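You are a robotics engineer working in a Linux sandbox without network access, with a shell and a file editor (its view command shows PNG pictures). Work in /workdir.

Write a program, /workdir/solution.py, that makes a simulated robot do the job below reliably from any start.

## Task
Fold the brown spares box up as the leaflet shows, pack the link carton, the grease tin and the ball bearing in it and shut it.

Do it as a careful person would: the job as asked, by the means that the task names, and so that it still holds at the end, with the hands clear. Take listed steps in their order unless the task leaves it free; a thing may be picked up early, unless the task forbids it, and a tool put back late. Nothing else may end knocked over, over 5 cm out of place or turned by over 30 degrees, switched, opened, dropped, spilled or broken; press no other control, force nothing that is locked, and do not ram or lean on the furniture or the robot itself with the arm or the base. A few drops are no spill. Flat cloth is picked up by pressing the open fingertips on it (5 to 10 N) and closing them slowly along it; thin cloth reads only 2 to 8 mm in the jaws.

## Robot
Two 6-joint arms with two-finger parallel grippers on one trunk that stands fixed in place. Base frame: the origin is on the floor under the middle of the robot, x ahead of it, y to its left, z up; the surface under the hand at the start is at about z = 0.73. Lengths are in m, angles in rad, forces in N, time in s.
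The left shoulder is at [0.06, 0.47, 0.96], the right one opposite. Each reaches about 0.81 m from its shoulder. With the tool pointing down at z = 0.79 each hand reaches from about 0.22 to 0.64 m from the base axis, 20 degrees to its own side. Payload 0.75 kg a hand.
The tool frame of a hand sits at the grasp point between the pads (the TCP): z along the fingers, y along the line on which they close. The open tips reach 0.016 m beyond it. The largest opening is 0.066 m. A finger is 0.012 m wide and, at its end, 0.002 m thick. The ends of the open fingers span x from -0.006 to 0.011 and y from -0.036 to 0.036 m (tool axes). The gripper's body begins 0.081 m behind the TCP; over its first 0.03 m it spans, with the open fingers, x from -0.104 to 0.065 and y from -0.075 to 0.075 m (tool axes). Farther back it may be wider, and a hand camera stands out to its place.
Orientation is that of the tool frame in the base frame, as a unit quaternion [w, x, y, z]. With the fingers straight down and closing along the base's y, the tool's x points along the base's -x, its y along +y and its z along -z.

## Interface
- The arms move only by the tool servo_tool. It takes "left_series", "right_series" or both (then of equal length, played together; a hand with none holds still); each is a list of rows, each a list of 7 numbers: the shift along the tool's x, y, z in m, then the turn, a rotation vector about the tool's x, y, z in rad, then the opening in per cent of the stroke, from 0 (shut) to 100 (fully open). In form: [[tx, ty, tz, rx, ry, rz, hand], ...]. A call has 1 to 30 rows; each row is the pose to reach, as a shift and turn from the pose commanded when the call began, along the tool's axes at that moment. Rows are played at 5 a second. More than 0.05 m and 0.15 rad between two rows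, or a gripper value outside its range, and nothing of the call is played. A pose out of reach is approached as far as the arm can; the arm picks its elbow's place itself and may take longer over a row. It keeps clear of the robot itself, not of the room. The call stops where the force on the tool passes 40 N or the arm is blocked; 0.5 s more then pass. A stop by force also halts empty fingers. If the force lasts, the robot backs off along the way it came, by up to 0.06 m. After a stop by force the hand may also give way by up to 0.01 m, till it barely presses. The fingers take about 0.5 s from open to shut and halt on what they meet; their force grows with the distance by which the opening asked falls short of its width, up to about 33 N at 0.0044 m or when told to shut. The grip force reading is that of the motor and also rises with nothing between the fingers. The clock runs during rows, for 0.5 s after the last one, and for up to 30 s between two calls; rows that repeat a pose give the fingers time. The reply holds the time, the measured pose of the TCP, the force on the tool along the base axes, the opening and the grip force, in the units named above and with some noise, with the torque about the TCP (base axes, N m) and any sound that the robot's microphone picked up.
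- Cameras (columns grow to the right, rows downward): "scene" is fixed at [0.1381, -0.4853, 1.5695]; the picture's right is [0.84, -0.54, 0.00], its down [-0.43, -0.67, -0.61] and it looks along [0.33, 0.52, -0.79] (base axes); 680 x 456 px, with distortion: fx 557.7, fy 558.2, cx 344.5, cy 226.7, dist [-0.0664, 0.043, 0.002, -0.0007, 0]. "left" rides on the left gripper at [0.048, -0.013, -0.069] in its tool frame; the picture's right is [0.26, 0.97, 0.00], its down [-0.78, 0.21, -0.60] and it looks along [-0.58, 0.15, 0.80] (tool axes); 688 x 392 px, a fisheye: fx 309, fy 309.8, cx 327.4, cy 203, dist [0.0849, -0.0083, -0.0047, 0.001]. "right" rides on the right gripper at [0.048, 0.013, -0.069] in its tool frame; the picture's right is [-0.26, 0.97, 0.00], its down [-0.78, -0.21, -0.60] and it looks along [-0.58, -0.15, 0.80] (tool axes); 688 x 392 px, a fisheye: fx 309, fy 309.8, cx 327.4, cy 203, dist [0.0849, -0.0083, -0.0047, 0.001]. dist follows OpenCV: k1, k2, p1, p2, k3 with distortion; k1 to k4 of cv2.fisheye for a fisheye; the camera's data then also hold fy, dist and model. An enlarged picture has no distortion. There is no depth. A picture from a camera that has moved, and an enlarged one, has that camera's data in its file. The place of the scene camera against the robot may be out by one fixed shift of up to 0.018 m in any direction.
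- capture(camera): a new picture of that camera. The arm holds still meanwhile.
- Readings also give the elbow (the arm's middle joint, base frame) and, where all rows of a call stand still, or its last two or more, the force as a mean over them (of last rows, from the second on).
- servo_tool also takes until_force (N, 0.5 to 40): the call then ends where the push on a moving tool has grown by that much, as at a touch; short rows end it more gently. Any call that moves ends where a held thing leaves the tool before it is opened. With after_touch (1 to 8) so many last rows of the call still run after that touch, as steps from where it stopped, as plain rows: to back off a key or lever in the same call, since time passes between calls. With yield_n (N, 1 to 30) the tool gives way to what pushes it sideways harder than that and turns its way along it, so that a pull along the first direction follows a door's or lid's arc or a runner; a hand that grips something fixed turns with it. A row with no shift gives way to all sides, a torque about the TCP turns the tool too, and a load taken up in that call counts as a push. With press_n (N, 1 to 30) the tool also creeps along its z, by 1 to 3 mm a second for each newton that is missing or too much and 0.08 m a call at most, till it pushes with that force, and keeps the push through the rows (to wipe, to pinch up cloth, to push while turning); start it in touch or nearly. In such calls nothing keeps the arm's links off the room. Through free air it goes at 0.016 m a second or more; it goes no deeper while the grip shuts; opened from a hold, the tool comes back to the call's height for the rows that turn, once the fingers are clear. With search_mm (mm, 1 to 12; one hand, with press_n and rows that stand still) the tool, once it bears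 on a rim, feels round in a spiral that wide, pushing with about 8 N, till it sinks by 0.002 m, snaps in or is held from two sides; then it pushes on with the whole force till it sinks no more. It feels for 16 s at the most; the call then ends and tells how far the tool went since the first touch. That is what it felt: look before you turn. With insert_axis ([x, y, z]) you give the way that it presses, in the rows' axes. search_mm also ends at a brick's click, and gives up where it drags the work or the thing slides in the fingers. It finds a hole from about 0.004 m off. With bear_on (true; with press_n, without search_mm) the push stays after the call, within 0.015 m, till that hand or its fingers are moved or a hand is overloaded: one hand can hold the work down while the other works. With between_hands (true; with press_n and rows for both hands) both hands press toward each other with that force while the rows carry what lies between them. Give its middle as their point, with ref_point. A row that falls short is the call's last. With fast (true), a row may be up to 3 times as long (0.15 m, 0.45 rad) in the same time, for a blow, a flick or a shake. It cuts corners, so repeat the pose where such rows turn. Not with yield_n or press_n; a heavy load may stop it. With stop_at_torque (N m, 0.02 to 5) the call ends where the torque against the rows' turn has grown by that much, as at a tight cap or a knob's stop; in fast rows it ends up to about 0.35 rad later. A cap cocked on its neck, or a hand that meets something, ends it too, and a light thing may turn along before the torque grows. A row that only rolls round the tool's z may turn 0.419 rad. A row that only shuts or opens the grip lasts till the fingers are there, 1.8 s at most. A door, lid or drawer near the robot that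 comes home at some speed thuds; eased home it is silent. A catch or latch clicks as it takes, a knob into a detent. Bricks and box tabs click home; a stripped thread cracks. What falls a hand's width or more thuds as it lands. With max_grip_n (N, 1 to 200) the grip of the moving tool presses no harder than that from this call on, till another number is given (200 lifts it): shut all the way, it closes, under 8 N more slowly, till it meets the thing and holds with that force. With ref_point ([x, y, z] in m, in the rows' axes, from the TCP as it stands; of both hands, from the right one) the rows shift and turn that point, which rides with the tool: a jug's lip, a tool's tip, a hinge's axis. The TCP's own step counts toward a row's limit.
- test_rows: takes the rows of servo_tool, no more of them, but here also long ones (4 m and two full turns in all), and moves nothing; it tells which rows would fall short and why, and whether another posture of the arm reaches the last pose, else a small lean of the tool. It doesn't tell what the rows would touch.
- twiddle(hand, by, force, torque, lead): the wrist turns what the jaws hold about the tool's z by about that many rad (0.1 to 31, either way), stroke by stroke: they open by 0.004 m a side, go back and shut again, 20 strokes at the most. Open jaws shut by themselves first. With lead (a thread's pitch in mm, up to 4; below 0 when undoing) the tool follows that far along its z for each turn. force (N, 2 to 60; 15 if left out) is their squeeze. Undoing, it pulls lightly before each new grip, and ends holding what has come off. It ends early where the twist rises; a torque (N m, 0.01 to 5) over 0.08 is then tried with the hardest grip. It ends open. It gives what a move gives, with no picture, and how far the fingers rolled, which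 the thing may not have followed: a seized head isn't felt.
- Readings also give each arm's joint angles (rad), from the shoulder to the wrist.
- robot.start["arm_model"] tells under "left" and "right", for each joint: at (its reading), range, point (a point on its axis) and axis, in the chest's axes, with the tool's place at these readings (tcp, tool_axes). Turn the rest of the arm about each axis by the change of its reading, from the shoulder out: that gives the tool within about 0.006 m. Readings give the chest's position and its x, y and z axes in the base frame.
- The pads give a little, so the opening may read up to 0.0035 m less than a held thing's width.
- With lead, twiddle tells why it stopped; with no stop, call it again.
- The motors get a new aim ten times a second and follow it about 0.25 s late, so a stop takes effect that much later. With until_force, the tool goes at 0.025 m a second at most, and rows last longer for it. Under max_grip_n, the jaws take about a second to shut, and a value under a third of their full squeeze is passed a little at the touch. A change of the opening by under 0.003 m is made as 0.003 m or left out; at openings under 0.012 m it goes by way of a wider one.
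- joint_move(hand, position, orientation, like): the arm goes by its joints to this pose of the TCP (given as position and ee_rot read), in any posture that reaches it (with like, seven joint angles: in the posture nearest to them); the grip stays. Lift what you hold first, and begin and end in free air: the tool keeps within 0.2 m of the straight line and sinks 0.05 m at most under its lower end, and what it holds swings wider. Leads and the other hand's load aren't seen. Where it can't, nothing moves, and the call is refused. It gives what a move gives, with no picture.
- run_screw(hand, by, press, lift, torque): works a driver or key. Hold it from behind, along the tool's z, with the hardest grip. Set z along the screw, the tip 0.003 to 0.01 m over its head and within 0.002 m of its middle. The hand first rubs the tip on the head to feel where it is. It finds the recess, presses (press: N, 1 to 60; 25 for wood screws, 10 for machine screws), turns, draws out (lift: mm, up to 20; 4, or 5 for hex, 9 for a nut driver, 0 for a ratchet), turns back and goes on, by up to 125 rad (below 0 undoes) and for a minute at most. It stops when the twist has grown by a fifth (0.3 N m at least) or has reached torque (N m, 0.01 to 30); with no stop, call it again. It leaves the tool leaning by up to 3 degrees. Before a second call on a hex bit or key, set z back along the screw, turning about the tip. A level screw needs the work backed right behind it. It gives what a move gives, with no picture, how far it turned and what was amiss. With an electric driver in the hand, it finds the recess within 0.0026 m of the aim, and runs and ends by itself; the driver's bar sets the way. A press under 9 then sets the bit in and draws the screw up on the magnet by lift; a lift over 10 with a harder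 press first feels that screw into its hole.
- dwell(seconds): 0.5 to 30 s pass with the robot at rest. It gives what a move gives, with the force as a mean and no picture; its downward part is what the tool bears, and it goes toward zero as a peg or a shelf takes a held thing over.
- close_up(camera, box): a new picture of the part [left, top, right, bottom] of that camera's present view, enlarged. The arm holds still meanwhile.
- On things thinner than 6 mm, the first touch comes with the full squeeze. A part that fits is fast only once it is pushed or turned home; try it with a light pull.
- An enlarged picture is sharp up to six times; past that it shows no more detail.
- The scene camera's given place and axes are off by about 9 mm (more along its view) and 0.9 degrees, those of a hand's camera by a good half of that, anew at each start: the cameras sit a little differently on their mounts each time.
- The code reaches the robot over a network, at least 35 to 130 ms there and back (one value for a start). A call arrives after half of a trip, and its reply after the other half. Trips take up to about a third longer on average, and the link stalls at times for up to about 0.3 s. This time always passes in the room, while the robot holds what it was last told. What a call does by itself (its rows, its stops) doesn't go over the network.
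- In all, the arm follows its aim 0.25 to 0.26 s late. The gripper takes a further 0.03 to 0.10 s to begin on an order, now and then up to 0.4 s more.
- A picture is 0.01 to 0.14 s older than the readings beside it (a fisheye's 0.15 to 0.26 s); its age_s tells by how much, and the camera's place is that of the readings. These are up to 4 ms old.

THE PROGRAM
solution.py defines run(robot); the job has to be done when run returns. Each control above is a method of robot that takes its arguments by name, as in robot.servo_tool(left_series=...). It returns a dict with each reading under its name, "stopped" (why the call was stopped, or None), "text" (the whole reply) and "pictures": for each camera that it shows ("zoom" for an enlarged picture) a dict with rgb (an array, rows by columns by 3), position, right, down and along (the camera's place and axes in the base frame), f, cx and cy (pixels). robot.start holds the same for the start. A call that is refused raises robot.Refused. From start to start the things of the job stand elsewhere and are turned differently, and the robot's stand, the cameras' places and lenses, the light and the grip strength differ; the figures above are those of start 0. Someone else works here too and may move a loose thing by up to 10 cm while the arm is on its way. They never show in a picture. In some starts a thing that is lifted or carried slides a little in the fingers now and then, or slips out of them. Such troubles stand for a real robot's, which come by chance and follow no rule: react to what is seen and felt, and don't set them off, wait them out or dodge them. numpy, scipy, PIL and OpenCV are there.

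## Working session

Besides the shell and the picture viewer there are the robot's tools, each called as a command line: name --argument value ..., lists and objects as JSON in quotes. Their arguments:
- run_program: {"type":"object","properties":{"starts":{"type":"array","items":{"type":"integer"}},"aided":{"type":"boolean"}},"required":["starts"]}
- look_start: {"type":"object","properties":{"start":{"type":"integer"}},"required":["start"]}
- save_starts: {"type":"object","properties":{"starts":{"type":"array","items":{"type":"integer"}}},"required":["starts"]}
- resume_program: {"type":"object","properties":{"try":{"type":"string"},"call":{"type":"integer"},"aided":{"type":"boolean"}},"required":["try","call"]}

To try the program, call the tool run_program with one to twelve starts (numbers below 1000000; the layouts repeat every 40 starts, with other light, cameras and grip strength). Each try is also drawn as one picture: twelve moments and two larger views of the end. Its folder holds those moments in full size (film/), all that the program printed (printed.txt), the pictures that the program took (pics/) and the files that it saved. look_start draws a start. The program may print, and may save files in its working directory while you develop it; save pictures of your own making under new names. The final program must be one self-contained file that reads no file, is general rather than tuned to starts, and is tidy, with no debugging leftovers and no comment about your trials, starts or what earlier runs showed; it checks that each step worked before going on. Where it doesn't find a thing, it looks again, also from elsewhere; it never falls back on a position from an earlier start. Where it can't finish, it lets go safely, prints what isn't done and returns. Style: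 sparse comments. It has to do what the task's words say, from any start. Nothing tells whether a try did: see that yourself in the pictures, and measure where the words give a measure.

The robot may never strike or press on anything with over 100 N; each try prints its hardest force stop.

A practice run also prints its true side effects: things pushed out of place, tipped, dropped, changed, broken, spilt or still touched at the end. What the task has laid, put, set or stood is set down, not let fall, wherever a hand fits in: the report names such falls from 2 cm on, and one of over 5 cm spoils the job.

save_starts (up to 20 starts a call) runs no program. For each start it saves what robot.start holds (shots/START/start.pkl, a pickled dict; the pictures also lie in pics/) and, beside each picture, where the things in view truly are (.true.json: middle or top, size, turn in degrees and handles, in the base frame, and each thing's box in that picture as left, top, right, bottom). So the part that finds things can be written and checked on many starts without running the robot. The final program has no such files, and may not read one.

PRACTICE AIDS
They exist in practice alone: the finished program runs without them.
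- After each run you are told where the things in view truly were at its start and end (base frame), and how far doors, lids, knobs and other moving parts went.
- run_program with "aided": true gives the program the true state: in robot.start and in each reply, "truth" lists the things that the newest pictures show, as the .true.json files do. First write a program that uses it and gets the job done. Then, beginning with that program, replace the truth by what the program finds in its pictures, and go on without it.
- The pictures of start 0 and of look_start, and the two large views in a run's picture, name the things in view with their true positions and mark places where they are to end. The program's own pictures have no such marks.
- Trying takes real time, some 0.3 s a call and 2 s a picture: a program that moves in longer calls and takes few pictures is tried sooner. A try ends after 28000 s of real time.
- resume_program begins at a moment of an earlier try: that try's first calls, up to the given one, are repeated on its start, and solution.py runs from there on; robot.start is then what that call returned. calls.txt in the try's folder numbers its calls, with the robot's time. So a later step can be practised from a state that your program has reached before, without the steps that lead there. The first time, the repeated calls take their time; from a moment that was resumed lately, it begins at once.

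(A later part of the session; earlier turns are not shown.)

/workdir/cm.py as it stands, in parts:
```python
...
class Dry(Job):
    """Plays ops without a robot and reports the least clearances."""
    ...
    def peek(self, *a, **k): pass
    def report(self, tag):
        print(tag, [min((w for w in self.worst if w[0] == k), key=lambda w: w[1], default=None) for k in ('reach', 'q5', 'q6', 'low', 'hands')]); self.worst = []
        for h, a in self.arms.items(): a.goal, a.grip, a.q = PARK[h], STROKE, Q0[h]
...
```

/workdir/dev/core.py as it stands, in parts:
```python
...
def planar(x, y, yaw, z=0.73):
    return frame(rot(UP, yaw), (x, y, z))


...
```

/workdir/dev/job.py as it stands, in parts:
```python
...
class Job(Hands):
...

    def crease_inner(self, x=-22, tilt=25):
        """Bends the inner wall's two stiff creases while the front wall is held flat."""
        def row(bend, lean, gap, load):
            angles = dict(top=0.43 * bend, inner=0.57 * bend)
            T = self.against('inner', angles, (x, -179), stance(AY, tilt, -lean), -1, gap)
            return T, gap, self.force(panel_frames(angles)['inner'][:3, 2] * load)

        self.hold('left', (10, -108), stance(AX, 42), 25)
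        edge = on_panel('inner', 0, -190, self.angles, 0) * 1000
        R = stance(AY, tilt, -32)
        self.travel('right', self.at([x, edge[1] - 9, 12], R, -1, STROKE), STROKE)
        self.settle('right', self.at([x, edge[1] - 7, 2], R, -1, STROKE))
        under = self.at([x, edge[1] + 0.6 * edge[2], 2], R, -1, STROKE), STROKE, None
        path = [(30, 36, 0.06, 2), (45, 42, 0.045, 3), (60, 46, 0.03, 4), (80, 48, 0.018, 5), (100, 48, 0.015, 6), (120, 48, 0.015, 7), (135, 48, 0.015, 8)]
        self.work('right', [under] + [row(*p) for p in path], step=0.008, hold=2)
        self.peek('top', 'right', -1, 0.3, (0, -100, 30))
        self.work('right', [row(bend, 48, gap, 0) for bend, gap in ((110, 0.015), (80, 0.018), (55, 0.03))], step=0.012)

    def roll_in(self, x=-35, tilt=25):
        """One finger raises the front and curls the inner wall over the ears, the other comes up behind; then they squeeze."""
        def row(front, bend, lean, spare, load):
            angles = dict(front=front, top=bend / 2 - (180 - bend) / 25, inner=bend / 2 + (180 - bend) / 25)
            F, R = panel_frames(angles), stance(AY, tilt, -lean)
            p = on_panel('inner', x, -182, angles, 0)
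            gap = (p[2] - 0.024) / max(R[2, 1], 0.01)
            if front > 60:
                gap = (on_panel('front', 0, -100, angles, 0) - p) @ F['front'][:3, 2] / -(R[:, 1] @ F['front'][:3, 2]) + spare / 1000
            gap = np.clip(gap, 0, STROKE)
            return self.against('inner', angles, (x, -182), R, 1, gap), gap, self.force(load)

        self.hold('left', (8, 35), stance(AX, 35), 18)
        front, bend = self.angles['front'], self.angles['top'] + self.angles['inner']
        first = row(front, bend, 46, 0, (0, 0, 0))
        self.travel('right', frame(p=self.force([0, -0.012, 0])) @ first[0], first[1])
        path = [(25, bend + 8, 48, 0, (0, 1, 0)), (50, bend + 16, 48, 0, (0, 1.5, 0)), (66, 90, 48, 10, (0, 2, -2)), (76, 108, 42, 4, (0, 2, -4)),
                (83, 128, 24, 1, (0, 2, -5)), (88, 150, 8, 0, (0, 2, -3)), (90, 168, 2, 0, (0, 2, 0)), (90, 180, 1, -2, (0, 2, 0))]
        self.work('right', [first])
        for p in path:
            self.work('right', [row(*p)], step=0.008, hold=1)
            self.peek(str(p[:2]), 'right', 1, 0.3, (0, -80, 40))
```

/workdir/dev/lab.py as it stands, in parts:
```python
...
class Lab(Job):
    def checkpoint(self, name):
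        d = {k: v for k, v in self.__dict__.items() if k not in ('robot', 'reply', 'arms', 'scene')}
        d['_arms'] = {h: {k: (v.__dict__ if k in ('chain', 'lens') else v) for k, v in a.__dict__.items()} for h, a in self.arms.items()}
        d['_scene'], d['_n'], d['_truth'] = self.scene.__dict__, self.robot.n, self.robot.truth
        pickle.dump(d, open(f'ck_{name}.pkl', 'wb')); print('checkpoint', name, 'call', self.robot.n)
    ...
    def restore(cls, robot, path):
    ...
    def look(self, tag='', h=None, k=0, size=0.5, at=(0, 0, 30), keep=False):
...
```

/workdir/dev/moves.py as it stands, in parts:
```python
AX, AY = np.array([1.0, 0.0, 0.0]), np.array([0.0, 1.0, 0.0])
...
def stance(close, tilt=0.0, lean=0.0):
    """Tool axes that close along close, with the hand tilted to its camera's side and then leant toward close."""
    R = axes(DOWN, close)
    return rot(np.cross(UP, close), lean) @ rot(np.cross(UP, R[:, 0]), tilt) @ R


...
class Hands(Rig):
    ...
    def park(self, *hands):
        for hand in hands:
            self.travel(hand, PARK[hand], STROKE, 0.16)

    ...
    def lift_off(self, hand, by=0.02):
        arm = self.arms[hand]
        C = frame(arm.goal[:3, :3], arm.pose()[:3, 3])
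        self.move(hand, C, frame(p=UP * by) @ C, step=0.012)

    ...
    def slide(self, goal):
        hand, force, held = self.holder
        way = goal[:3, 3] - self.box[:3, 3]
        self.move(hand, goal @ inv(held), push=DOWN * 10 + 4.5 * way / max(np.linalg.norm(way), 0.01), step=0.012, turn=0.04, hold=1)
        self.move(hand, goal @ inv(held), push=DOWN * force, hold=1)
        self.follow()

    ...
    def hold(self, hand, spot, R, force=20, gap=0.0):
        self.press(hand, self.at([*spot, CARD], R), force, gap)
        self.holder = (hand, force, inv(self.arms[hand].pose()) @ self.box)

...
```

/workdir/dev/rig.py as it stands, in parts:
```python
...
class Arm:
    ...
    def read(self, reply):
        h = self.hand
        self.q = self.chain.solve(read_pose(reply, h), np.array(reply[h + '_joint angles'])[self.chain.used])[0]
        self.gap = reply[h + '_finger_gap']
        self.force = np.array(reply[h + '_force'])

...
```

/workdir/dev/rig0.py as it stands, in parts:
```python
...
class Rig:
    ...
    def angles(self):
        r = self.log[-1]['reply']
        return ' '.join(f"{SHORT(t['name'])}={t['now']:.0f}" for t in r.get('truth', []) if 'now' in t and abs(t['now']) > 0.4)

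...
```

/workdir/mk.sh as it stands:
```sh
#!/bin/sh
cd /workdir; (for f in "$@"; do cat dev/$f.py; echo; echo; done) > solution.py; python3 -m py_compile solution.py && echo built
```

```bash
cd /workdir && cat dev/vision.py dev/calib.py; ls runs | tail -20
```

```text
MOUNT = {h: frame(Rot.from_matrix([[0.2565 * k, -0.7755, -0.5769], [0.9665, 0.2059 * k, 0.1529 * k],
                                   [0.0, -0.5968, 0.8024]]).as_matrix(), (0.0477, -0.0126 * k, -0.0697))
         for h, k in (('left', 1), ('right', -1))}
EDGES = edge_samples()


def chroma(rgb):
    im = cv2.blur(rgb, (3, 3)).astype(np.float32) + 2
    return np.log(im[..., 0] / im[..., 1]), np.log(im[..., 2] / im[..., 1]), im.mean(2)


def card_mask(rgb):
    """Pixels of the card's colour, and of the table's."""
    a, b, v = chroma(rgb)
    seed = (a > 0.1) & (a < 0.45) & (a - b > 0.38) & (a - b < 0.9) & (v > 50)
    if seed.sum() < 50:
        return seed, a < -0.06
    a0, b0, v0 = np.median(a[seed]), np.median(b[seed]), np.median(v[seed])
    card = (np.hypot((a - a0) * 1.3, b - b0) < 0.14) & (v > 0.3 * v0)
    return card, (a < a0 - 0.25) & (b < b0 + 0.3) & (v > 0.25 * v0)


def sample(img, uv):
    uv = uv.astype(np.float32)
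    flat = uv.reshape(-1, uv.shape[-2], 2)
    out = cv2.remap(img, flat[..., 0], flat[..., 1], cv2.INTER_LINEAR, borderMode=cv2.BORDER_REPLICATE)
    return out.reshape(uv.shape[:-1] + img.shape[2:])


def in_picture(cam, uv, margin=3):
    h, w = cam.rgb.shape[:2]
    ok = (uv[..., 0] > margin) & (uv[..., 1] > margin) & (uv[..., 0] < w - 1 - margin) & (uv[..., 1] < h - 1 - margin)
    if cam.model == 'fisheye':
        ok &= np.linalg.norm((uv - cam.c) / cam.f, axis=-1) < 1.12
    return ok


def steepest(profiles, steps):
    """Place and size of the steepest fall of each profile."""
    g = -np.gradient(profiles, axis=1) / (steps[1] - steps[0])
    j = np.clip(g.argmax(1), 1, len(steps) - 2)
    i = np.arange(len(j))
    lo, mid, hi = g[i, j - 1], g[i, j], g[i, j + 1]
    d = np.clip(0.5 * (lo - hi) / np.minimum(lo - 2 * mid + hi, -1e-6), -1, 1)
    return steps[j] + d * (steps[1] - steps[0]), mid * ((j > 1) & (j < len(steps) - 2))


def gauss_newton(residual, x, prior, scale, rounds=4, centre=None):
    """Robust least squares; prior holds the standard deviation of each parameter about centre."""
    x = np.array(x, float)
    prior = np.asarray(prior, float)
    centre = np.zeros(len(x)) if centre is None else centre
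    for _ in range(rounds):
        r = residual(x)
        J = np.column_stack([(residual(x + d) - r) / d.sum() for d in np.diag(np.minimum(prior, 0.1) * 1e-3)])
        w = 1 / (1 + (r / scale) ** 2) / scale**2
        H = J.T @ (J * w[:, None]) + np.diag(prior**-2.0)
        x -= np.linalg.solve(H, J.T @ (w * r) + (x - centre) / prior**2)
    return x, np.linalg.inv(H)


def nudge(x):
    return frame(Rot.from_rotvec(x[3:6]).as_matrix(), x[:3])


def fit_mount(cam, hand, gap):
    """The hand camera's pose in the tool frame, from the outline of the fingertips against the card."""
    A, B, S = [], [], []
    for k in (-1, 1):
        g = gap * 500
        a, b, c = np.array([[8.2, g + 2.1, 16], [8.2, g - 0.15, 16], [-1.5, g - 0.15, 16]])
        for p, q in ((a + 40 * np.array([0.213, 0.394, -1]), a), (b, c), (c, c + 40 * np.array([-0.349, 0.093, -1]))):
            for t in np.linspace(0.15, 0.85, 9):
                A.append((p + (q - p) * t) * [1, k, 1] / 1000)
                B.append((q - p) * [1, k, 1] / 1e5)
                S.append(k)
    A, B, S = np.array(A), np.array(B), np.array(S)
    grey = cv2.GaussianBlur(np.sqrt(cam.rgb.astype(np.float32).mean(2)), (0, 0), 0.7)

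    def outline(x):
        E = inv(MOUNT[hand] @ nudge(x))
        u = cam.pixels(apply(E, A))
        t = cam.pixels(apply(E, A + B)) - u
        t /= np.linalg.norm(t, axis=1)[:, None]
        return u, np.column_stack([-t[:, 1], t[:, 0]]) * S[:, None]

    def contrast(x):
        u, n = outline(x)
        v = sample(grey, u[:, None] + np.array([-4.0, 4.0])[None, :, None] * n[:, None])
        return np.clip(v[:, 1] - v[:, 0], -2, 3).sum()

    grid = np.arange(-0.012, 0.0121, 0.0015)
    x = max((np.array([a, b, c, 0, 0, 0]) for a in grid for b in grid for c in grid[::3]), key=contrast)
    for reach in (8, 5, 3, 3):
        u, n = outline(x)
        steps = np.linspace(-reach, reach, 4 * reach + 1)
        at, size = steepest(-sample(grey, u[:, None] + steps[None, :, None] * n[:, None]) ** 2, steps)
        seen, ok = u + at[:, None] * n, size > 6
        x, _ = gauss_newton(lambda x: ((seen - outline(x)[0]) * n).sum(1) * ok, x, [0.005] * 3 + [0.007] * 3, reach / 6)
    miss = np.abs(((seen - outline(x)[0]) * n).sum(1))
    return MOUNT[hand] @ nudge(x), np.mean(ok & (miss < 0.7))


def search_blank(cam, centre, reach, yaws):
    """Coarse place (x, y, yaw) of the flat blank in a picture, and the share of it that matches."""
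    cell = 0.004
    card, table = card_mask(cam.rgb)
    n = int((reach + 0.38) / cell)
    gy, gx = np.meshgrid(np.arange(-n, n + 1) * cell + centre[1], np.arange(-n, n + 1) * cell + centre[0])
    local = apply(inv(cam.T), np.stack([gx, gy, np.full_like(gx, TABLE + 0.003)], -1))
    uv = cam.pixels(local)
    seen = in_picture(cam, uv) & (local[..., 2] > 0.02)
    top = sample(card.astype(np.float32) - table, uv) * seen
    m = int(0.38 / cell)
    best = (-1e9,)
    for yaw in yaws:
        shape = np.zeros((2 * m + 1, 2 * m + 1), np.uint8)
        for p in PANELS.values():
            q = np.array(p[3]) / 1000 @ rot(UP, yaw)[:2, :2].T / cell + m
            cv2.fillPoly(shape, [np.round(q[:, ::-1] * 8).astype(np.int32)], 1, shift=3)
        ring = cv2.dilate(shape, np.ones((11, 11), np.uint8)) - shape
        score = cv2.matchTemplate(top, shape.astype(np.float32) - ring, cv2.TM_CCORR)
        i, j = np.unravel_index(score.argmax(), score.shape)
        if score[i, j] > best[0]:
            best = (score[i, j], gx[i + m, 0], gy[0, j + m], yaw, score[i, j] / (shape.sum() + ring.sum()))
    return best[1:4], best[4]


def finger_shadow(cam, mount, gap):
    """The pixels of a hand camera that its own fingers hide."""
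    mask = np.zeros(cam.rgb.shape[:2], np.uint8)
    for k in (-1, 1):
        V = finger_hull(gap, k)
        t = np.linspace(0, 1, 8)[:, None, None, None]
        P = (V[:, None] * t + V[None] * (1 - t)).reshape(-1, 3)
        uv = cam.pixels(apply(inv(mount), P))
        cv2.fillConvexPoly(mask, cv2.convexHull(uv.astype(np.int32)), 1)
    return cv2.dilate(mask, np.ones((9, 9), np.uint8)) > 0


def finger_hull(gap, k):
    g = gap * 500
    rings = [(16, -1.5, 8.2, -0.2, 2.1), (-38, -23, 23, 4.5, 23), (-52, -31, 33, 6, 25.5), (-62, -31, 33, 6.5, 25.5)]
    return np.array([(x, k * (g + y), z) for z, x0, x1, y0, y1 in rings for x in (x0, x1) for y in (y0, y1)]) / 1000


def edge_points(angles, eye):
    """The cut edges in the box frame, on the face that is turned to the eye: points, outward normals, tangents."""
    names, xy, nxy, _ = EDGES
    F = panel_frames(angles)
    P, N, D = np.zeros((3, len(names), 3))
    for name, T in F.items():
        k = names == name
        mid = apply(T, np.column_stack([xy[k], np.full(k.sum(), CARD / 2)]) / 1000)
        facing = np.sign((eye - mid) @ T[:3, 2])[:, None]
        P[k] = mid + facing * T[:3, 2] * CARD / 2000
        N[k] = nxy[k] @ T[:3, :2].T
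        D[k] = np.cross(N[k], T[:3, 2])
    return P, N, D


def fit_flat(cam, T, hidden=None, reaches=(14, 8, 5, 3, 2), prior=(0.03, 0.1)):
    """Refines T, the flat blank's pose in the camera's axes. Gives the pose, its covariance and the edge points that agree."""
    card, _ = card_mask(cam.rgb)
    card = cv2.blur(card.astype(np.float32), (3, 3))
    red = cv2.GaussianBlur(cam.rgb[..., 0].astype(np.float32), (0, 0), 0.7)
    P, N, D = edge_points({}, inv(T)[:3, 3])
    slot = EDGES[3]
    x = np.zeros(6)
    for reach in reaches:
        Tx = T @ nudge(x)
        u = cam.pixels(apply(Tx, P))
        t = cam.pixels(apply(Tx, P + D * 1e-4)) - u
        t /= np.linalg.norm(t, axis=1)[:, None]
        n = np.column_stack([-t[:, 1], t[:, 0]])
        scale = ((cam.pixels(apply(Tx, P + N * 1e-3)) - u) * n).sum(1)
        n *= np.sign(scale)[:, None]
        px = np.maximum(np.abs(scale) * reach, 3.0)
        steps = np.linspace(-1, 1, 41)
        uv = u[:, None] + steps[None, :, None] * (n * px[:, None])[:, None]
        inside = sample(card, uv)
        at, size = steepest(inside if reach > 5 else sample(red, uv), steps)
        ok = in_picture(cam, uv).all(1) & (apply(Tx, P)[:, 2] > 0.02) & (inside[:, :3].mean(1) > 0.5) & (size > 0)
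        ok &= np.where(slot, reach <= 3, inside[:, -3:].mean(1) < 0.5)
        if hidden is not None:
            ok &= sample(hidden.astype(np.float32), uv).max(1) < 0.5
        if ok.sum() < 12:
            return Tx, None, 0
        seen = (u + n * (at * px)[:, None])[ok]

        def miss(x):
            return ((seen - cam.pixels(apply(T @ nudge(x), P[ok]))) * n[ok]).sum(1)

        x, cov = gauss_newton(miss, x, [prior[0]] * 3 + [prior[1]] * 3, max(0.6, np.median(px[ok]) / 6))
    cam.marks = (seen, np.abs(miss(x)))
    return T @ nudge(x), cov, int(np.sum(np.abs(miss(x)) < 1.0))
PARK = {h: frame(axes(DOWN, [0, 1, 0]), [0.27, 0.52 * k, 1.0]) for h, k in zip(HANDS, (1, -1))}


def yaw_of(T):
    return np.degrees(np.arctan2(T[1, 0], T[0, 0]))


def view_poses(arm, box, count):
    """Reachable poses in free air that show the hand camera much of the blank, with the wrist's angles well spread."""
    rng = np.random.default_rng(0)
    cam = arm.lens
    hidden = finger_shadow(cam, arm.mount, STROKE).astype(np.float32)
    outline = apply(box, np.column_stack([EDGES[1] / 1000, np.zeros(len(EDGES[1]))]))
    body = [[x, y, z] for x in (-0.105, 0.065) for y in (-0.075, 0.075) for z in (-0.08, -0.13)] + [[0, 0, -0.24]]
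    found = []
    for _ in range(4000):
        roll = rng.uniform(-1.6, 1.6)
        R = axes([rng.uniform(-0.5, 0.8), rng.uniform(-0.9, 0.9), -1], [np.sin(roll), np.cos(roll), 0])
        T = frame(R, [rng.uniform(0.25, 0.5), box[1, 3] + rng.uniform(-0.22, 0.3), rng.uniform(0.82, 0.92)])
        P = apply(T, body)
        if (P[:, 0].min() < 0.2 and P[:, 2].min() < 0.88) or P[:, 0].max() > 0.55:
            continue
        if np.linalg.norm(apply(T, [0, 0, -0.2]) - arm.chain.shoulder) > 0.58:
            continue
        uv = cam.pixels(apply(inv(T @ arm.mount), outline))
        if np.sum(in_picture(cam, uv, 25) & (sample(hidden, uv[None])[0] < 0.5)) < 140:
            continue
        q, miss = arm.chain.solve(T, arm.q)
        if miss < 1e-3 and q[4] > 0.55 and abs(q[3]) < 1.0 and abs(q[5]) < 2.3:
            found.append((T, q))
            if len(found) == 50:
                break
    if len(found) < count:
        raise Trouble(f'the {arm.hand} hand finds no good views of the blank')
    Q = np.array([q for _, q in found]) * [2, 1.5, 1, 1.2, 1, 0.6]
    chosen = [int(np.argmin(np.linalg.norm(Q - Q.mean(0), axis=1)))]
    while len(chosen) < count:
        chosen.append(int(np.argmax(np.linalg.norm(Q[:, None] - Q[chosen], axis=2).min(1))))
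    return [found[i][0] for i in chosen[:1] + sorted(chosen[1:], key=lambda i: Q[i, 5])]


def solve_calibration(rig, views, mounts, box):
    """Joint offsets, camera mounts and the blank's place that explain all views of it."""
    views = [v for v in views if v['points'] >= 60]

    def unpack(x):
        parts = {h: (x[3 + 12 * i:9 + 12 * i], mounts[h] @ nudge(x[9 + 12 * i:15 + 12 * i])) for i, h in enumerate(HANDS)}
        return box @ planar(x[0], x[1], np.degrees(x[2]), 0), parts

    def residual(x):
        B, parts = unpack(x)
        out = []
        for v in views:
            offset, mount = parts[v['hand']]
            D = inv(v['T']) @ inv(rig.arms[v['hand']].chain.forward(v['q'] + offset)[0] @ mount) @ B
            out.append(v['weight'] @ np.r_[D[:3, 3], cv2.Rodrigues(D[:3, :3])[0][:, 0]])
        return np.concatenate(out)

    prior = np.r_[0.03, 0.03, 0.05, ([0.025, 0.02, 0.02, 0.05, 0.05, 0.05] + [0.001] * 3 + [0.005] * 3) * 2]
    x = np.zeros(27)
    for scale in (12, 4, 2):
        x, _ = gauss_newton(residual, x, prior, scale, 2)
    B, parts = unpack(x)
    for h, (offset, mount) in parts.items():
        rig.arms[h].offset, rig.arms[h].mount = offset, mount
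    for v, r in zip(views, residual(x).reshape(-1, 6)):
        v['miss'] = np.linalg.norm(r)
    return B


def fit_view(rig, view, box, search):
    arm, cam = rig.arms[view['hand']], view['cam']
    cam.T = arm.chain.forward(view['q'] + arm.offset)[0] @ arm.mount
    hidden = finger_shadow(cam, arm.mount, STROKE)
    if search:
        place, _ = search_blank(cam, box[:2, 3], 0.07, yaw_of(box) + np.arange(-8, 9, 2))
        T, cov, n = fit_flat(cam, inv(cam.T) @ planar(*place), hidden)
    else:
        T, cov, n = fit_flat(cam, inv(cam.T) @ box, hidden, (5, 3, 2))
    if n >= view.get('points', 0) * 0.9:
        view.update(T=T, points=n, miss=np.inf)
        if n:
            view['weight'] = np.linalg.cholesky(np.linalg.inv(2 * cov + np.diag([3e-4] * 3 + [1e-3] * 3) ** 2)).T


def calibrate(rig):
    """Finds the blank and learns from it where the hands and the cameras truly are."""
    rig.play({h: [(PARK[h], STROKE, None)] for h in HANDS}, step=0.035)
    for h in HANDS:
        rig.anchor(h)
    cam = rig.scene_picture()
    place, score = search_blank(cam, (0.42, 0.1), 0.25, range(-40, 41, 2))
    if score < 0.3:
        raise Trouble('the blank is not in view')
    box = planar(*place)
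    views, mounts = [], dict(MOUNT)
    for h in HANDS:
        arm = rig.arms[h]
        arm.lens = Camera(rig.robot.start['pictures'][h])
        fits = []
        for T in view_poses(arm, box, 8):
            rig.move(h, T, step=0.035, turn=0.12, hold=1, free=True)
            view = dict(hand=h, cam=rig.hand_picture(h), q=arm.q)
            if not fits or max(f[1] for f in fits) < 0.97:
                fits.append(fit_mount(view['cam'], h, arm.gap))
                arm.mount = mounts[h] = max(fits, key=lambda f: f[1])[0]
            fit_view(rig, view, box, True)
            views.append(view)
        rig.move(h, PARK[h], step=0.035, turn=0.12, free=True)
    for _ in range(2):
        box = solve_calibration(rig, views, mounts, box)
        for view in views:
            fit_view(rig, view, box, False)
    box = solve_calibration(rig, views, mounts, box)
    cam = rig.scene_picture(apply(box, [0, 0.07, 0]), 0.7)
    place, _ = search_blank(cam, box[:2, 3], 0.08, yaw_of(box) + np.arange(-4, 5, 2))
    T, _, n = fit_flat(cam, inv(cam.T) @ planar(*place), prior=(0.02, 0.02))
    rig.scene_pose = box @ inv(T)
    for arm in rig.arms.values():
        arm.goal = arm.pose()
    rig.views = [(v['hand'][0], v['points'], round(v['miss'], 1)) for v in views] + [n]
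    return box
016_start12
017_start12
018_start12
019_start12
020_start12
021_start12
022_start12
023_start12
024_start12
025_start12
026_start12
027_start12
028_start12
029_start12
030_start12
031_start12
032_start12
033_start12
034_start12
035_start12
```

View /workdir/start0/pics/000_scene.png

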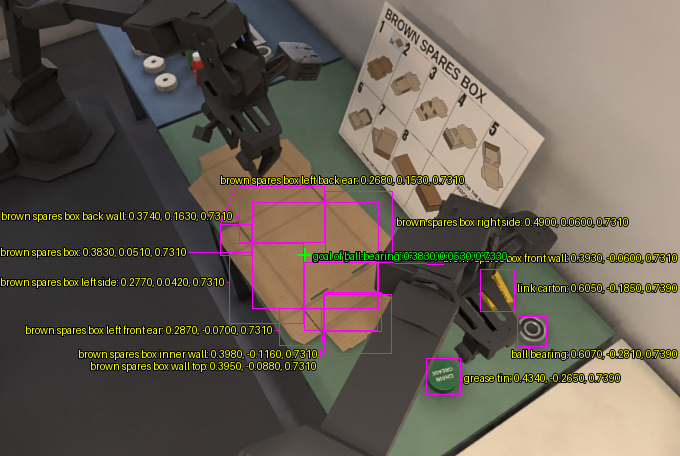

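```bash
cd /workdir && ./mk.sh core model vision kin rig calib moves job && cat > t3.py <<'E'
from cm import *
A={'side+':63,'side-':63,'fear+':70,'fear-':70,'bear+':70,'bear-':70,'inner':11,'top':4}
for y in (0.171,0.13):
  for x,tilt in ((-22,25),(-22,10),(-22,0),(-22,-10),(-30,0),(-40,0),(-40,-15)):
    d=Dry(planar(0.391,y,-3),A)
    try: d.crease_inner(x,tilt)
    except Exception as e: print('ERR',e)
    d.report(f'{y} {x} {tilt}')
E
python3 t3.py
```

```text
built
0.171 -22 25 [('reach', -0.444, 'right', 0.189), ('q5', 0.15, 'right'), ('q6', -3.02, 'right'), ('low', 20, 'cam', 'left'), ('hands', 15, 'fa', 'fb', array([ -21., -114.,   36.]))]
0.171 -22 10 [('reach', -0.46, 'right', 0.0), ('q5', 0.22, 'right'), ('q6', -2.07, 'left'), ('low', 20, 'cam', 'left'), ('hands', 14, 'fa', 'fb', array([ -22., -112.,   39.]))]
0.171 -22 0 [('reach', -0.48, 'right', 0.0), ('q5', 0.45, 'right'), ('q6', -2.07, 'left'), ('low', 20, 'cam', 'left'), ('hands', 13, 'fa', 'fb', array([ -22., -111.,   39.]))]
0.171 -22 -10 [('reach', -0.504, 'right', 0.0), ('q5', 0.61, 'left'), ('q6', -2.07, 'left'), ('low', 20, 'cam', 'left'), ('hands', 12, 'fa', 'fb', array([ -22., -112.,   39.]))]
0.171 -30 0 [('reach', -0.475, 'right', 0.0), ('q5', 0.44, 'right'), ('q6', -2.07, 'left'), ('low', 20, 'cam', 'left'), ('hands', 17, 'dummy', 'bar', array([ -30., -111.,   39.]))]
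0.171 -40 0 [('reach', -0.47, 'right', 0.0), ('q5', 0.42, 'right'), ('q6', -2.07, 'left'), ('low', 20, 'cam', 'left'), ('hands', 18, 'dummy', 'bar', array([ -40., -111.,   39.]))]
0.171 -40 -15 [('reach', -0.506, 'right', 0.0), ('q5', 0.61, 'left'), ('q6', -2.07, 'left'), ('low', 20, 'cam', 'left'), ('hands', 13, 'dummy', 'bar', array([ -40., -112.,   39.]))]
0.13 -22 25 [('reach', -0.464, 'left', 0.0), ('q5', 0.15, 'right'), ('q6', -3.02, 'right'), ('low', 20, 'cam', 'left'), ('hands', 15, 'fa', 'fb', array([ -21., -115.,   35.]))]
0.13 -22 10 [('reach', -0.464, 'left', 0.0), ('q5', 0.2, 'right'), ('q6', -1.92, 'left'), ('low', 20, 'cam', 'left'), ('hands', 13, 'fa', 'fb', array([ -22., -112.,   39.]))]
0.13 -22 0 [('reach', -0.464, 'left', 0.0), ('q5', 0.45, 'right'), ('q6', -1.92, 'left'), ('low', 20, 'cam', 'left'), ('hands', 13, 'fa', 'fb', array([ -22., -111.,   39.]))]
0.13 -22 -10 [('reach', -0.475, 'right', 0.0), ('q5', 0.59, 'left'), ('q6', -1.92, 'left'), ('low', 20, 'cam', 'left'), ('hands', 13, 'fa', 'fb', array([ -22., -112.,   39.]))]
0.13 -30 0 [('reach', -0.464, 'left', 0.0), ('q5', 0.43, 'right'), ('q6', -1.92, 'left'), ('low', 20, 'cam', 'left'), ('hands', 17, 'dummy', 'bar', array([ -30., -111.,   39.]))]
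0.13 -40 0 [('reach', -0.464, 'left', 0.0), ('q5', 0.41, 'right'), ('q6', -1.92, 'left'), ('low', 20, 'cam', 'left'), ('hands', 17, 'dummy', 'bar', array([ -40., -111.,   39.]))]
0.13 -40 -15 [('reach', -0.477, 'right', 0.0), ('q5', 0.59, 'left'), ('q6', -1.92, 'left'), ('low', 20, 'cam', 'left'), ('hands', 12, 'dummy', 'bar', array([ -40., -112.,   39.]))]
```

```bash
cd /workdir && sed -i 's/def crease_inner(self, x=-22, tilt=25)/def crease_inner(self, x=-28, tilt=0)/' dev/job.py && cat > dev/e17.py <<'E'
def run(robot):
    g = Lab.restore(robot, '/workdir/runs/033_start12/ck_ears.pkl'); g.mute = ('bear',); g.trace = 'r'
    g.crease_inner()
    g.trace = ''
    g.peek('after', 'right', -1, 0.3, (0, -100, 30))
    g.park('right'); g.lift_off('left'); g.park('left')
    g.look('parked', at=(0, -60, 30), size=0.35)
    g.checkpoint('creased')
E
./mk.sh core model vision kin rig calib moves job lab e17
```

```text
built
```

resume_program --try "033_start12" --call 204 --aided true

```text
start 12: the program ran to its end; ended at 364 s after 17 calls; force stops 0; side effects: none; picture: runs/036_start12/film.png
truly, at the start (base frame, m): brown spares box middle [0.421, 0.032, 0.731], turned -1.0 degrees; link carton middle [0.562, -0.223, 0.739], turned -148.0 degrees; brown spares box inside top [0.421, 0.034, 0.733], turned -1.0 degrees; grease tin middle [0.316, -0.218, 0.739], turned 109.0 degrees; ball bearing middle [0.461, -0.201, 0.739], turned -28.0 degrees; brown spares box left side middle [0.314, 0.034, 0.731], turned to 0.0 degrees (shut 90.0, open 0.0); brown spares box left back ear middle [0.316, 0.145, 0.731], turned to 0.0 degrees (shut 90.0, open 0.0); brown spares box back wall middle [0.423, 0.144, 0.731], turned to -0.0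 degrees (shut 90.0, open 0.0); wheel fork middle [0.404, -0.439, 0.751], turned -88.0 degrees; brown spares box left front ear middle [0.312, -0.078, 0.731], turned to -0.0 degrees (shut 90.0, open 0.0); brown spares box left lid wing middle [0.329, 0.255, 0.731], turned to 0.0 degrees (shut 90.0, open 0.0); brown spares box inner wall middle [0.417, -0.136, 0.731], turned to 0.0 degrees (shut 90.0, open 0.0); brown spares box front wall middle [0.418, -0.08, 0.731], turned to -0.0 degrees (shut 90.0, open 0.0); brown spares box lid middle [0.425, 0.25, 0.731], turned to 0.0 degrees (shut 90.0, open 0.0); wheel fork middle [0.274, -0.437, 0.751], turned -92.0 degrees; wheel fork middle [0.404, -0.509, 0.751], turned -93.0 degrees
truly, at the end (base frame, m): brown spares box middle [0.392, 0.169, 0.732], turned -3.0 degrees; link carton middle [0.562, -0.223, 0.739], turned -148.0 degrees; brown spares box inside top [0.392, 0.171, 0.733], turned -3.0 degrees; grease tin middle [0.316, -0.218, 0.739], turned 109.0 degrees; ball bearing middle [0.461, -0.201, 0.739], turned -28.0 degrees; wheel fork middle [0.274, -0.511, 0.751], turned -87.0 degrees; wheel fork middle [0.274, -0.437, 0.751], turned -92.0 degrees; brown spares box left lid wing middle [0.306, 0.395, 0.732], turned to 0.0 degrees (shut 90.0, open 0.0); wheel fork middle [0.404, -0.509, 0.751], turned -93.0 degrees; brown spares box lid flap middle [0.407, 0.489, 0.732], turned to -0.0 degrees (shut 90.0, open 0.0); polish bottle middle [0.4, 0.668, 0.77], turned -90.0 degrees; wheel fork middle [0.404, -0.439, 0.751], turned -88.0 degrees; felt wheel middle [0.322, 0.704, 0.739], turned 90.0 degrees; brown spares box lid middle [0.402, 0.387, 0.732], turned to 0.0 degrees (shut 90.0, open 0.0); compound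 bar middle [0.405, 0.739, 0.766], turned -98.0 degrees; brown spares box left back ear middle [0.327, 0.263, 0.766], turned to 74.4 degrees (shut 90.0, open 0.0)
truly, parts that move: brown spares box left side turns from 90 (shut) to 0 (open) degrees: 0 at the start, 0 to 62.7 on the way, 62.7 at the end; brown spares box left back ear turns from 90 (shut) to 0 (open) degrees: 0 at the start, 0 to 74.5 on the way, 74.4 at the end; brown spares box back wall turns from 90 (shut) to 0 (open) degrees: -0 at the start, -0 to -0 on the way, -0 at the end; brown spares box left front ear turns from 90 (shut) to 0 (open) degrees: -0 at the start, -0 to 77.5 on the way, 75.6 at the end; brown spares box left lid wing turns from 90 (shut) to 0 (open) degrees: 0 at the start, 0 to 0 on the way, 0 at the end; brown spares box inner wall turns from 90 (shut) to 0 (open) degrees: 0 at the start, 0 to 31.9 on the way, 14.8 at the end; brown spares box front wall turns from 90 (shut) to 0 (open) degrees: -0 at the start, -0 to -0 on the way, 0 at the end; brown spares box lid turns from 90 (shut) to 0 (open) degrees: 0 at the start, 0 to 0 on the way, 0 at the end
   213r -26.9,-194.9,2.0 / -27.2,-139.0,37.0 g65.9/0 F-3,-3,2 d1,1,0 r-0.1,-0.2,-0.2
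   214r -31.8,-113.3,31.5 / -31.8,-104.1,41.6 g13.7/0 F-1,-6,7 d-4,3,-2 r0.3,-0.0,-0.3
top tip [ -31.9 -113.4   31.5] F [-1.3 -6.2  7.1] gap 14 | fear+=78 fear-=78 inner=32 side+=64 side-=63 top=104 ???? | off [ 1. -2.] 0 
   216r -27.8,-166.5,26.1 / -27.6,-146.5,48.1 g29.8/0 F2,3,-2 d0,-2,-6 r0.3,0.2,0.3
after tip [ -27.7 -166.4   26.1] F [ 1.8  3.1 -2.5] gap 30 | fear+=66 fear-=76 inner=18 side+=64 side-=63 top=66 ???? | off [ 1. -2.] 0 
parked  |  ?????????? | off [ 1. -2.] 0 
checkpoint creased call 221
```

```bash
cd /workdir && cat runs/035_start12/printed.txt | cut -c1-220; cat runs/036_start12/printed.txt | cut -c1-200; python3 mont.py 036_start12 0:3 3 640
```

```text
(68, 14, 22) tip [  0.  -97.6  92.3] F [-1.5 -3.8  1.2] gap 36 | fear+=83 fear-=83 front=76 inner=15 side+=63 side-=63 top=8 ??? | off [ 3. -2.] -2 
(80, 25, 30) tip [  0.9 -65.   87.1] F [-1.2 -3.9  2.7] gap 53 | fear+=100 fear-=100 front=93 inner=21 side+=63 side-=63 top=11 ??? | off [ 3. -2.] -2 
(84, 40, 40) tip [  0.8 -47.7  73.9] F [-0.7 -1.7  7.2] gap 60 | fear+=118 fear-=118 front=100 inner=32 side+=66 side-=65 top=19 ??? | off [ 3. -2.] -2 
(86, 50, 50) tip [  1.3 -40.3  63.1] F [-2.4 -4.9  9. ] gap 55 | fear+=135 fear-=137 front=103 inner=37 side+=68 side-=68 top=27 ??? | off [ 3. -2.] -2 
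(88, 62, 62) tip [  2.  -37.4  57.3] F [ -6.1 -10.3  18.1] gap 42 | fear+=146 fear-=148 front=106 inner=40 side+=66 side-=70 top=30 ??? | off [ 3. -2.] -2 
Traceback (most recent call last):
  File "solution.py", line 991, in run
    g.roll_in()
    ~~~~~~~~~^^
  File "solution.py", line 911, in roll_in
    self.work('right', [row(*p)], step=0.008, hold=1)
    ~~~~~~~~~^^^^^^^^^^^^^^^^^^^^^^^^^^^^^^^^^^^^^^^^
  File "solution.py", line 829, in work
    self.play({hand: rows, other: [(stay, None, DOWN * force - (0 if f is None else f * [0.7, 0.7, 0])) for _, _, f in rows]}, **options)
    ~~~~~~~~~^^^^^^^^^^^^^^^^^^^^^^^^^^^^^^^^^^^^^^^^^^^^^^^^^^^^^^^^^^^^^^^^^^^^^^^^^^^^^^^^^^^^^^^^^^^^^^^^^^^^^^^^^^^^^^^^^^^^^^^^^^^^
  File "solution.py", line 977, in play
    try: super().play(paths, **kw)
         ~~~~~~~~~~~~^^^^^^^^^^^^^
  File "solution.py", line 537, in play
    raise Trouble(reply['stopped'])
<run_path>.Trouble: stopped in row 3 (right hand): the force on the tool passed its limit at 40 N (the readings are from after the stop) (hand on the other arm); the commanded pose is now the measured one
   213r -26.9,-194.9,2.0 / -27.2,-139.0,37.0 g65.9/0 F-3,-3,2 d1,1,0 r-0.1,-0.2,-0.2
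   214r -31.8,-113.3,31.5 / -31.8,-104.1,41.6 g13.7/0 F-1,-6,7 d-4,3,-2 r0.3,-0.0,-0.3
top tip [ -31.9 -113.4   31.5] F [-1.3 -6.2  7.1] gap 14 | fear+=78 fear-=78 inner=32 side+=64 side-=63 top=104 ???? | off [ 1. -2.] 0 
   216r -27.8,-166.5,26.1 / -27.6,-146.5,48.1 g29.8/0 F2,3,-2 d0,-2,-6 r0.3,0.2,0.3
after tip [ -27.7 -166.4   26.1] F [ 1.8  3.1 -2.5] gap 30 | fear+=66 fear-=76 inner=18 side+=64 side-=63 top=66 ???? | off [ 1. -2.] 0 
parked  |  ?????????? | off [ 1. -2.] 0 
checkpoint creased call 221Traceback (most recent call last):
  File "/workdir/mont.py", line 17, in <module>
    run=sorted(glob.glob(f'runs/*{sys.argv[1]}_start*'))[-1] if sys.argv[1]!='-' else sorted(glob.glob('runs/*'))[-1]
        ~~~~~~~~~~~~~~~~~~~~~~~~~~~~~~~~~~~~~~~~~~~~~~~~^^^^
IndexError: list index out of range
```

View /workdir/pics/m.png

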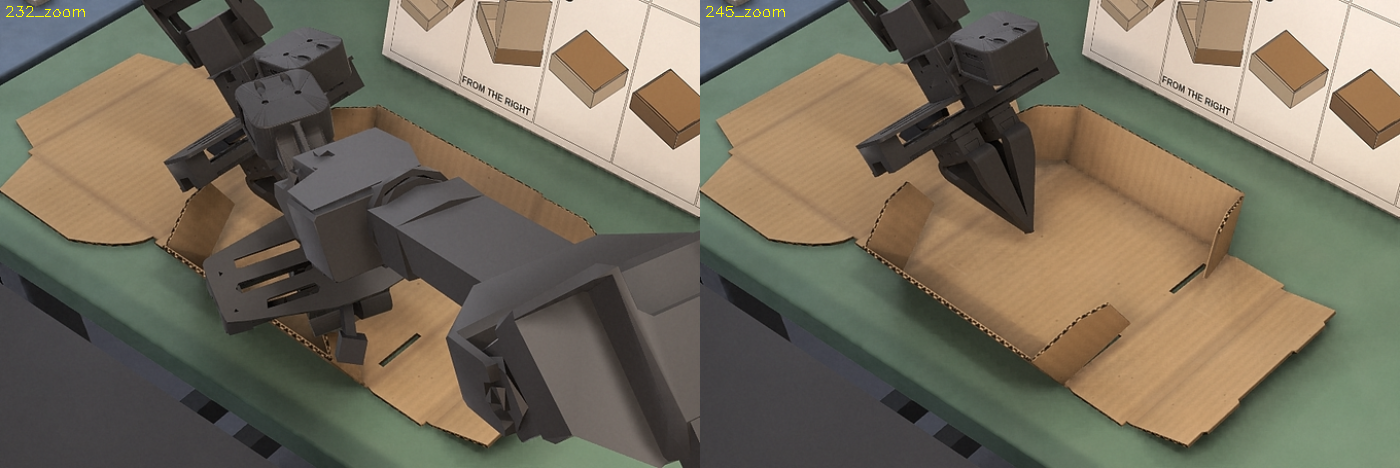

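```bash
cd /workdir && python3 mont.py 036 0:3 2 760
```

```text
(no output)
```

View /workdir/pics/m.png

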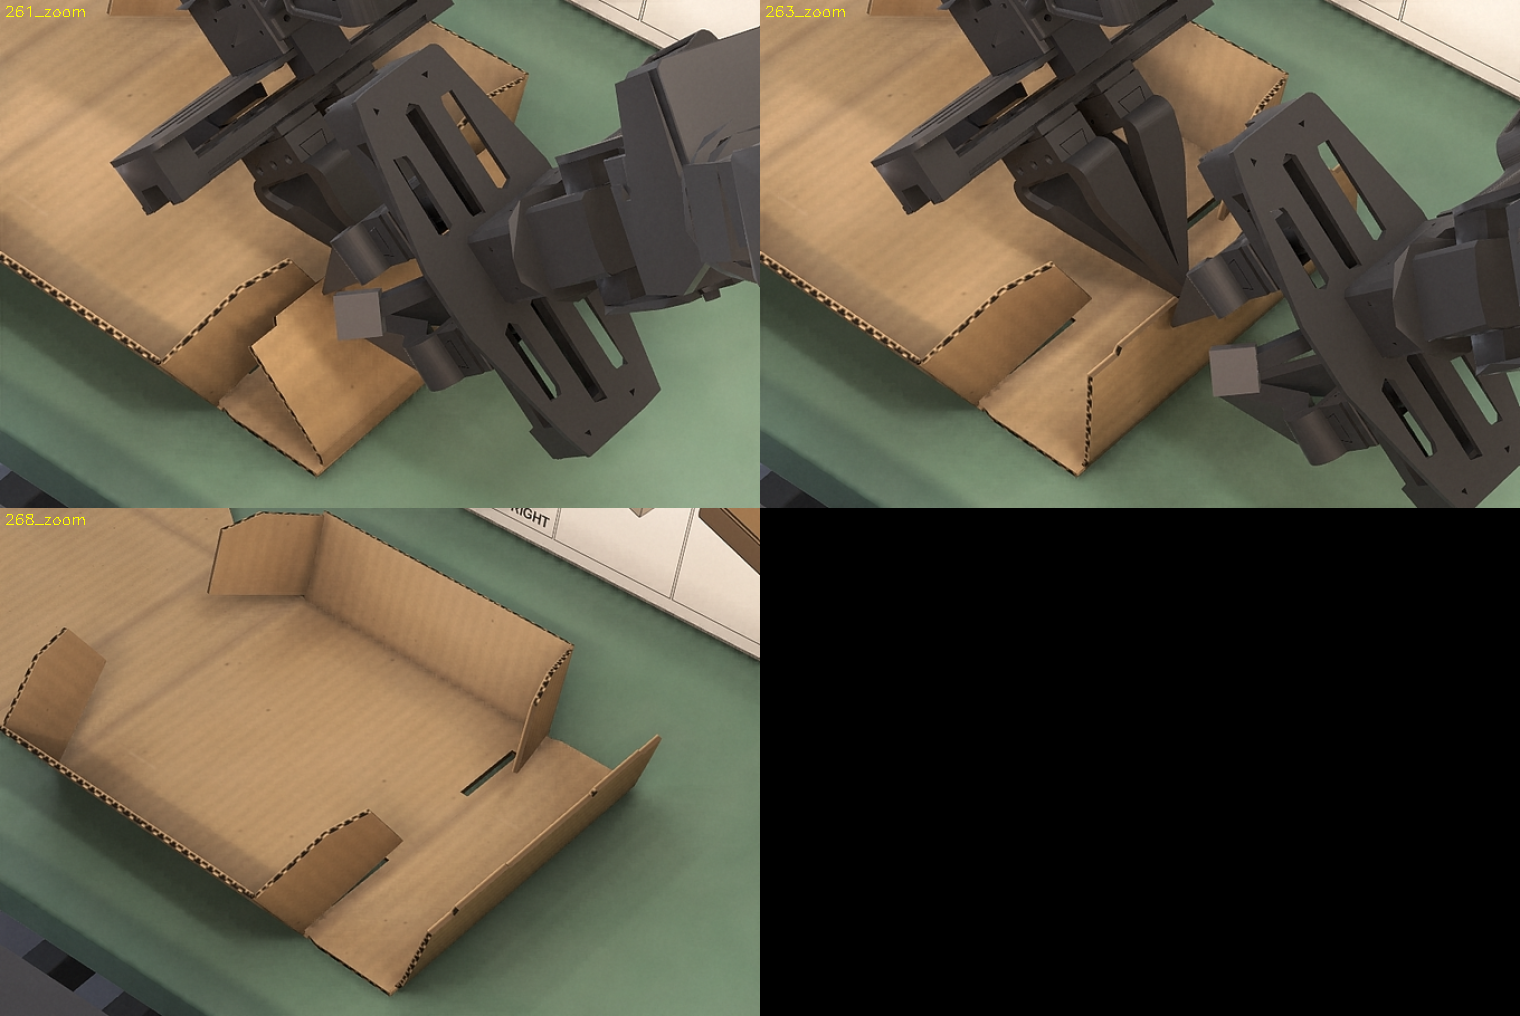

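```bash
cd /workdir && python3 - <<'E'
import re
s=open('dev/job.py').read()
s=s.replace("angles = dict(top=0.43 * bend, inner=0.57 * bend)","angles = dict(top=0.7 * bend, inner=0.3 * bend)")
s=s.replace("angles = dict(front=front, top=bend / 2 - (180 - bend) / 25, inner=bend / 2 + (180 - bend) / 25)","angles = dict(front=front, top=min(0.75 * bend, 90), inner=max(0.25 * bend, bend - 90))")
s=s.replace("""        self.hold('left', (8, 35), stance(AX, 35), 18)
        front, bend""","""        front, bend""")
open('dev/job.py','w').write(s)
E
cat > dev/e17.py <<'E'
def run(robot):
    g = Lab.restore(robot, '/workdir/runs/036_start12/ck_creased.pkl'); g.mute = ('bear',)
    g.hold('left', (8, 35), stance(AX, 35), 18)
    g.slide(planar(0.385, 0.095, 0))
    g.angles.update(top=55, inner=15)
    g.look('slid', at=(0, -60, 30), size=0.35)
    g.checkpoint('slid')
    g.roll_in()
    g.checkpoint('rolled')
E
./mk.sh core model vision kin rig calib moves job lab e17 && cat > t3.py <<'E'
from cm import *
A={'side+':63,'side-':63,'fear+':70,'fear-':70,'bear+':70,'bear-':70,'inner':15,'top':55,'front':0}
d=Dry(planar(0.385,0.095,0),A)
d.hold('left', (8, 35), stance(AX, 35), 18)
d.roll_in(); d.report('')
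E
python3 t3.py
```

```text
built
 [('reach', -0.521, 'right', 0.0), ('q5', 0.23, 'right'), ('q6', -2.22, 'right'), ('low', 31, 'bar', 'right'), ('hands', 46, 'dummy', 'bar', array([-35., -73.,  16.]))]
```

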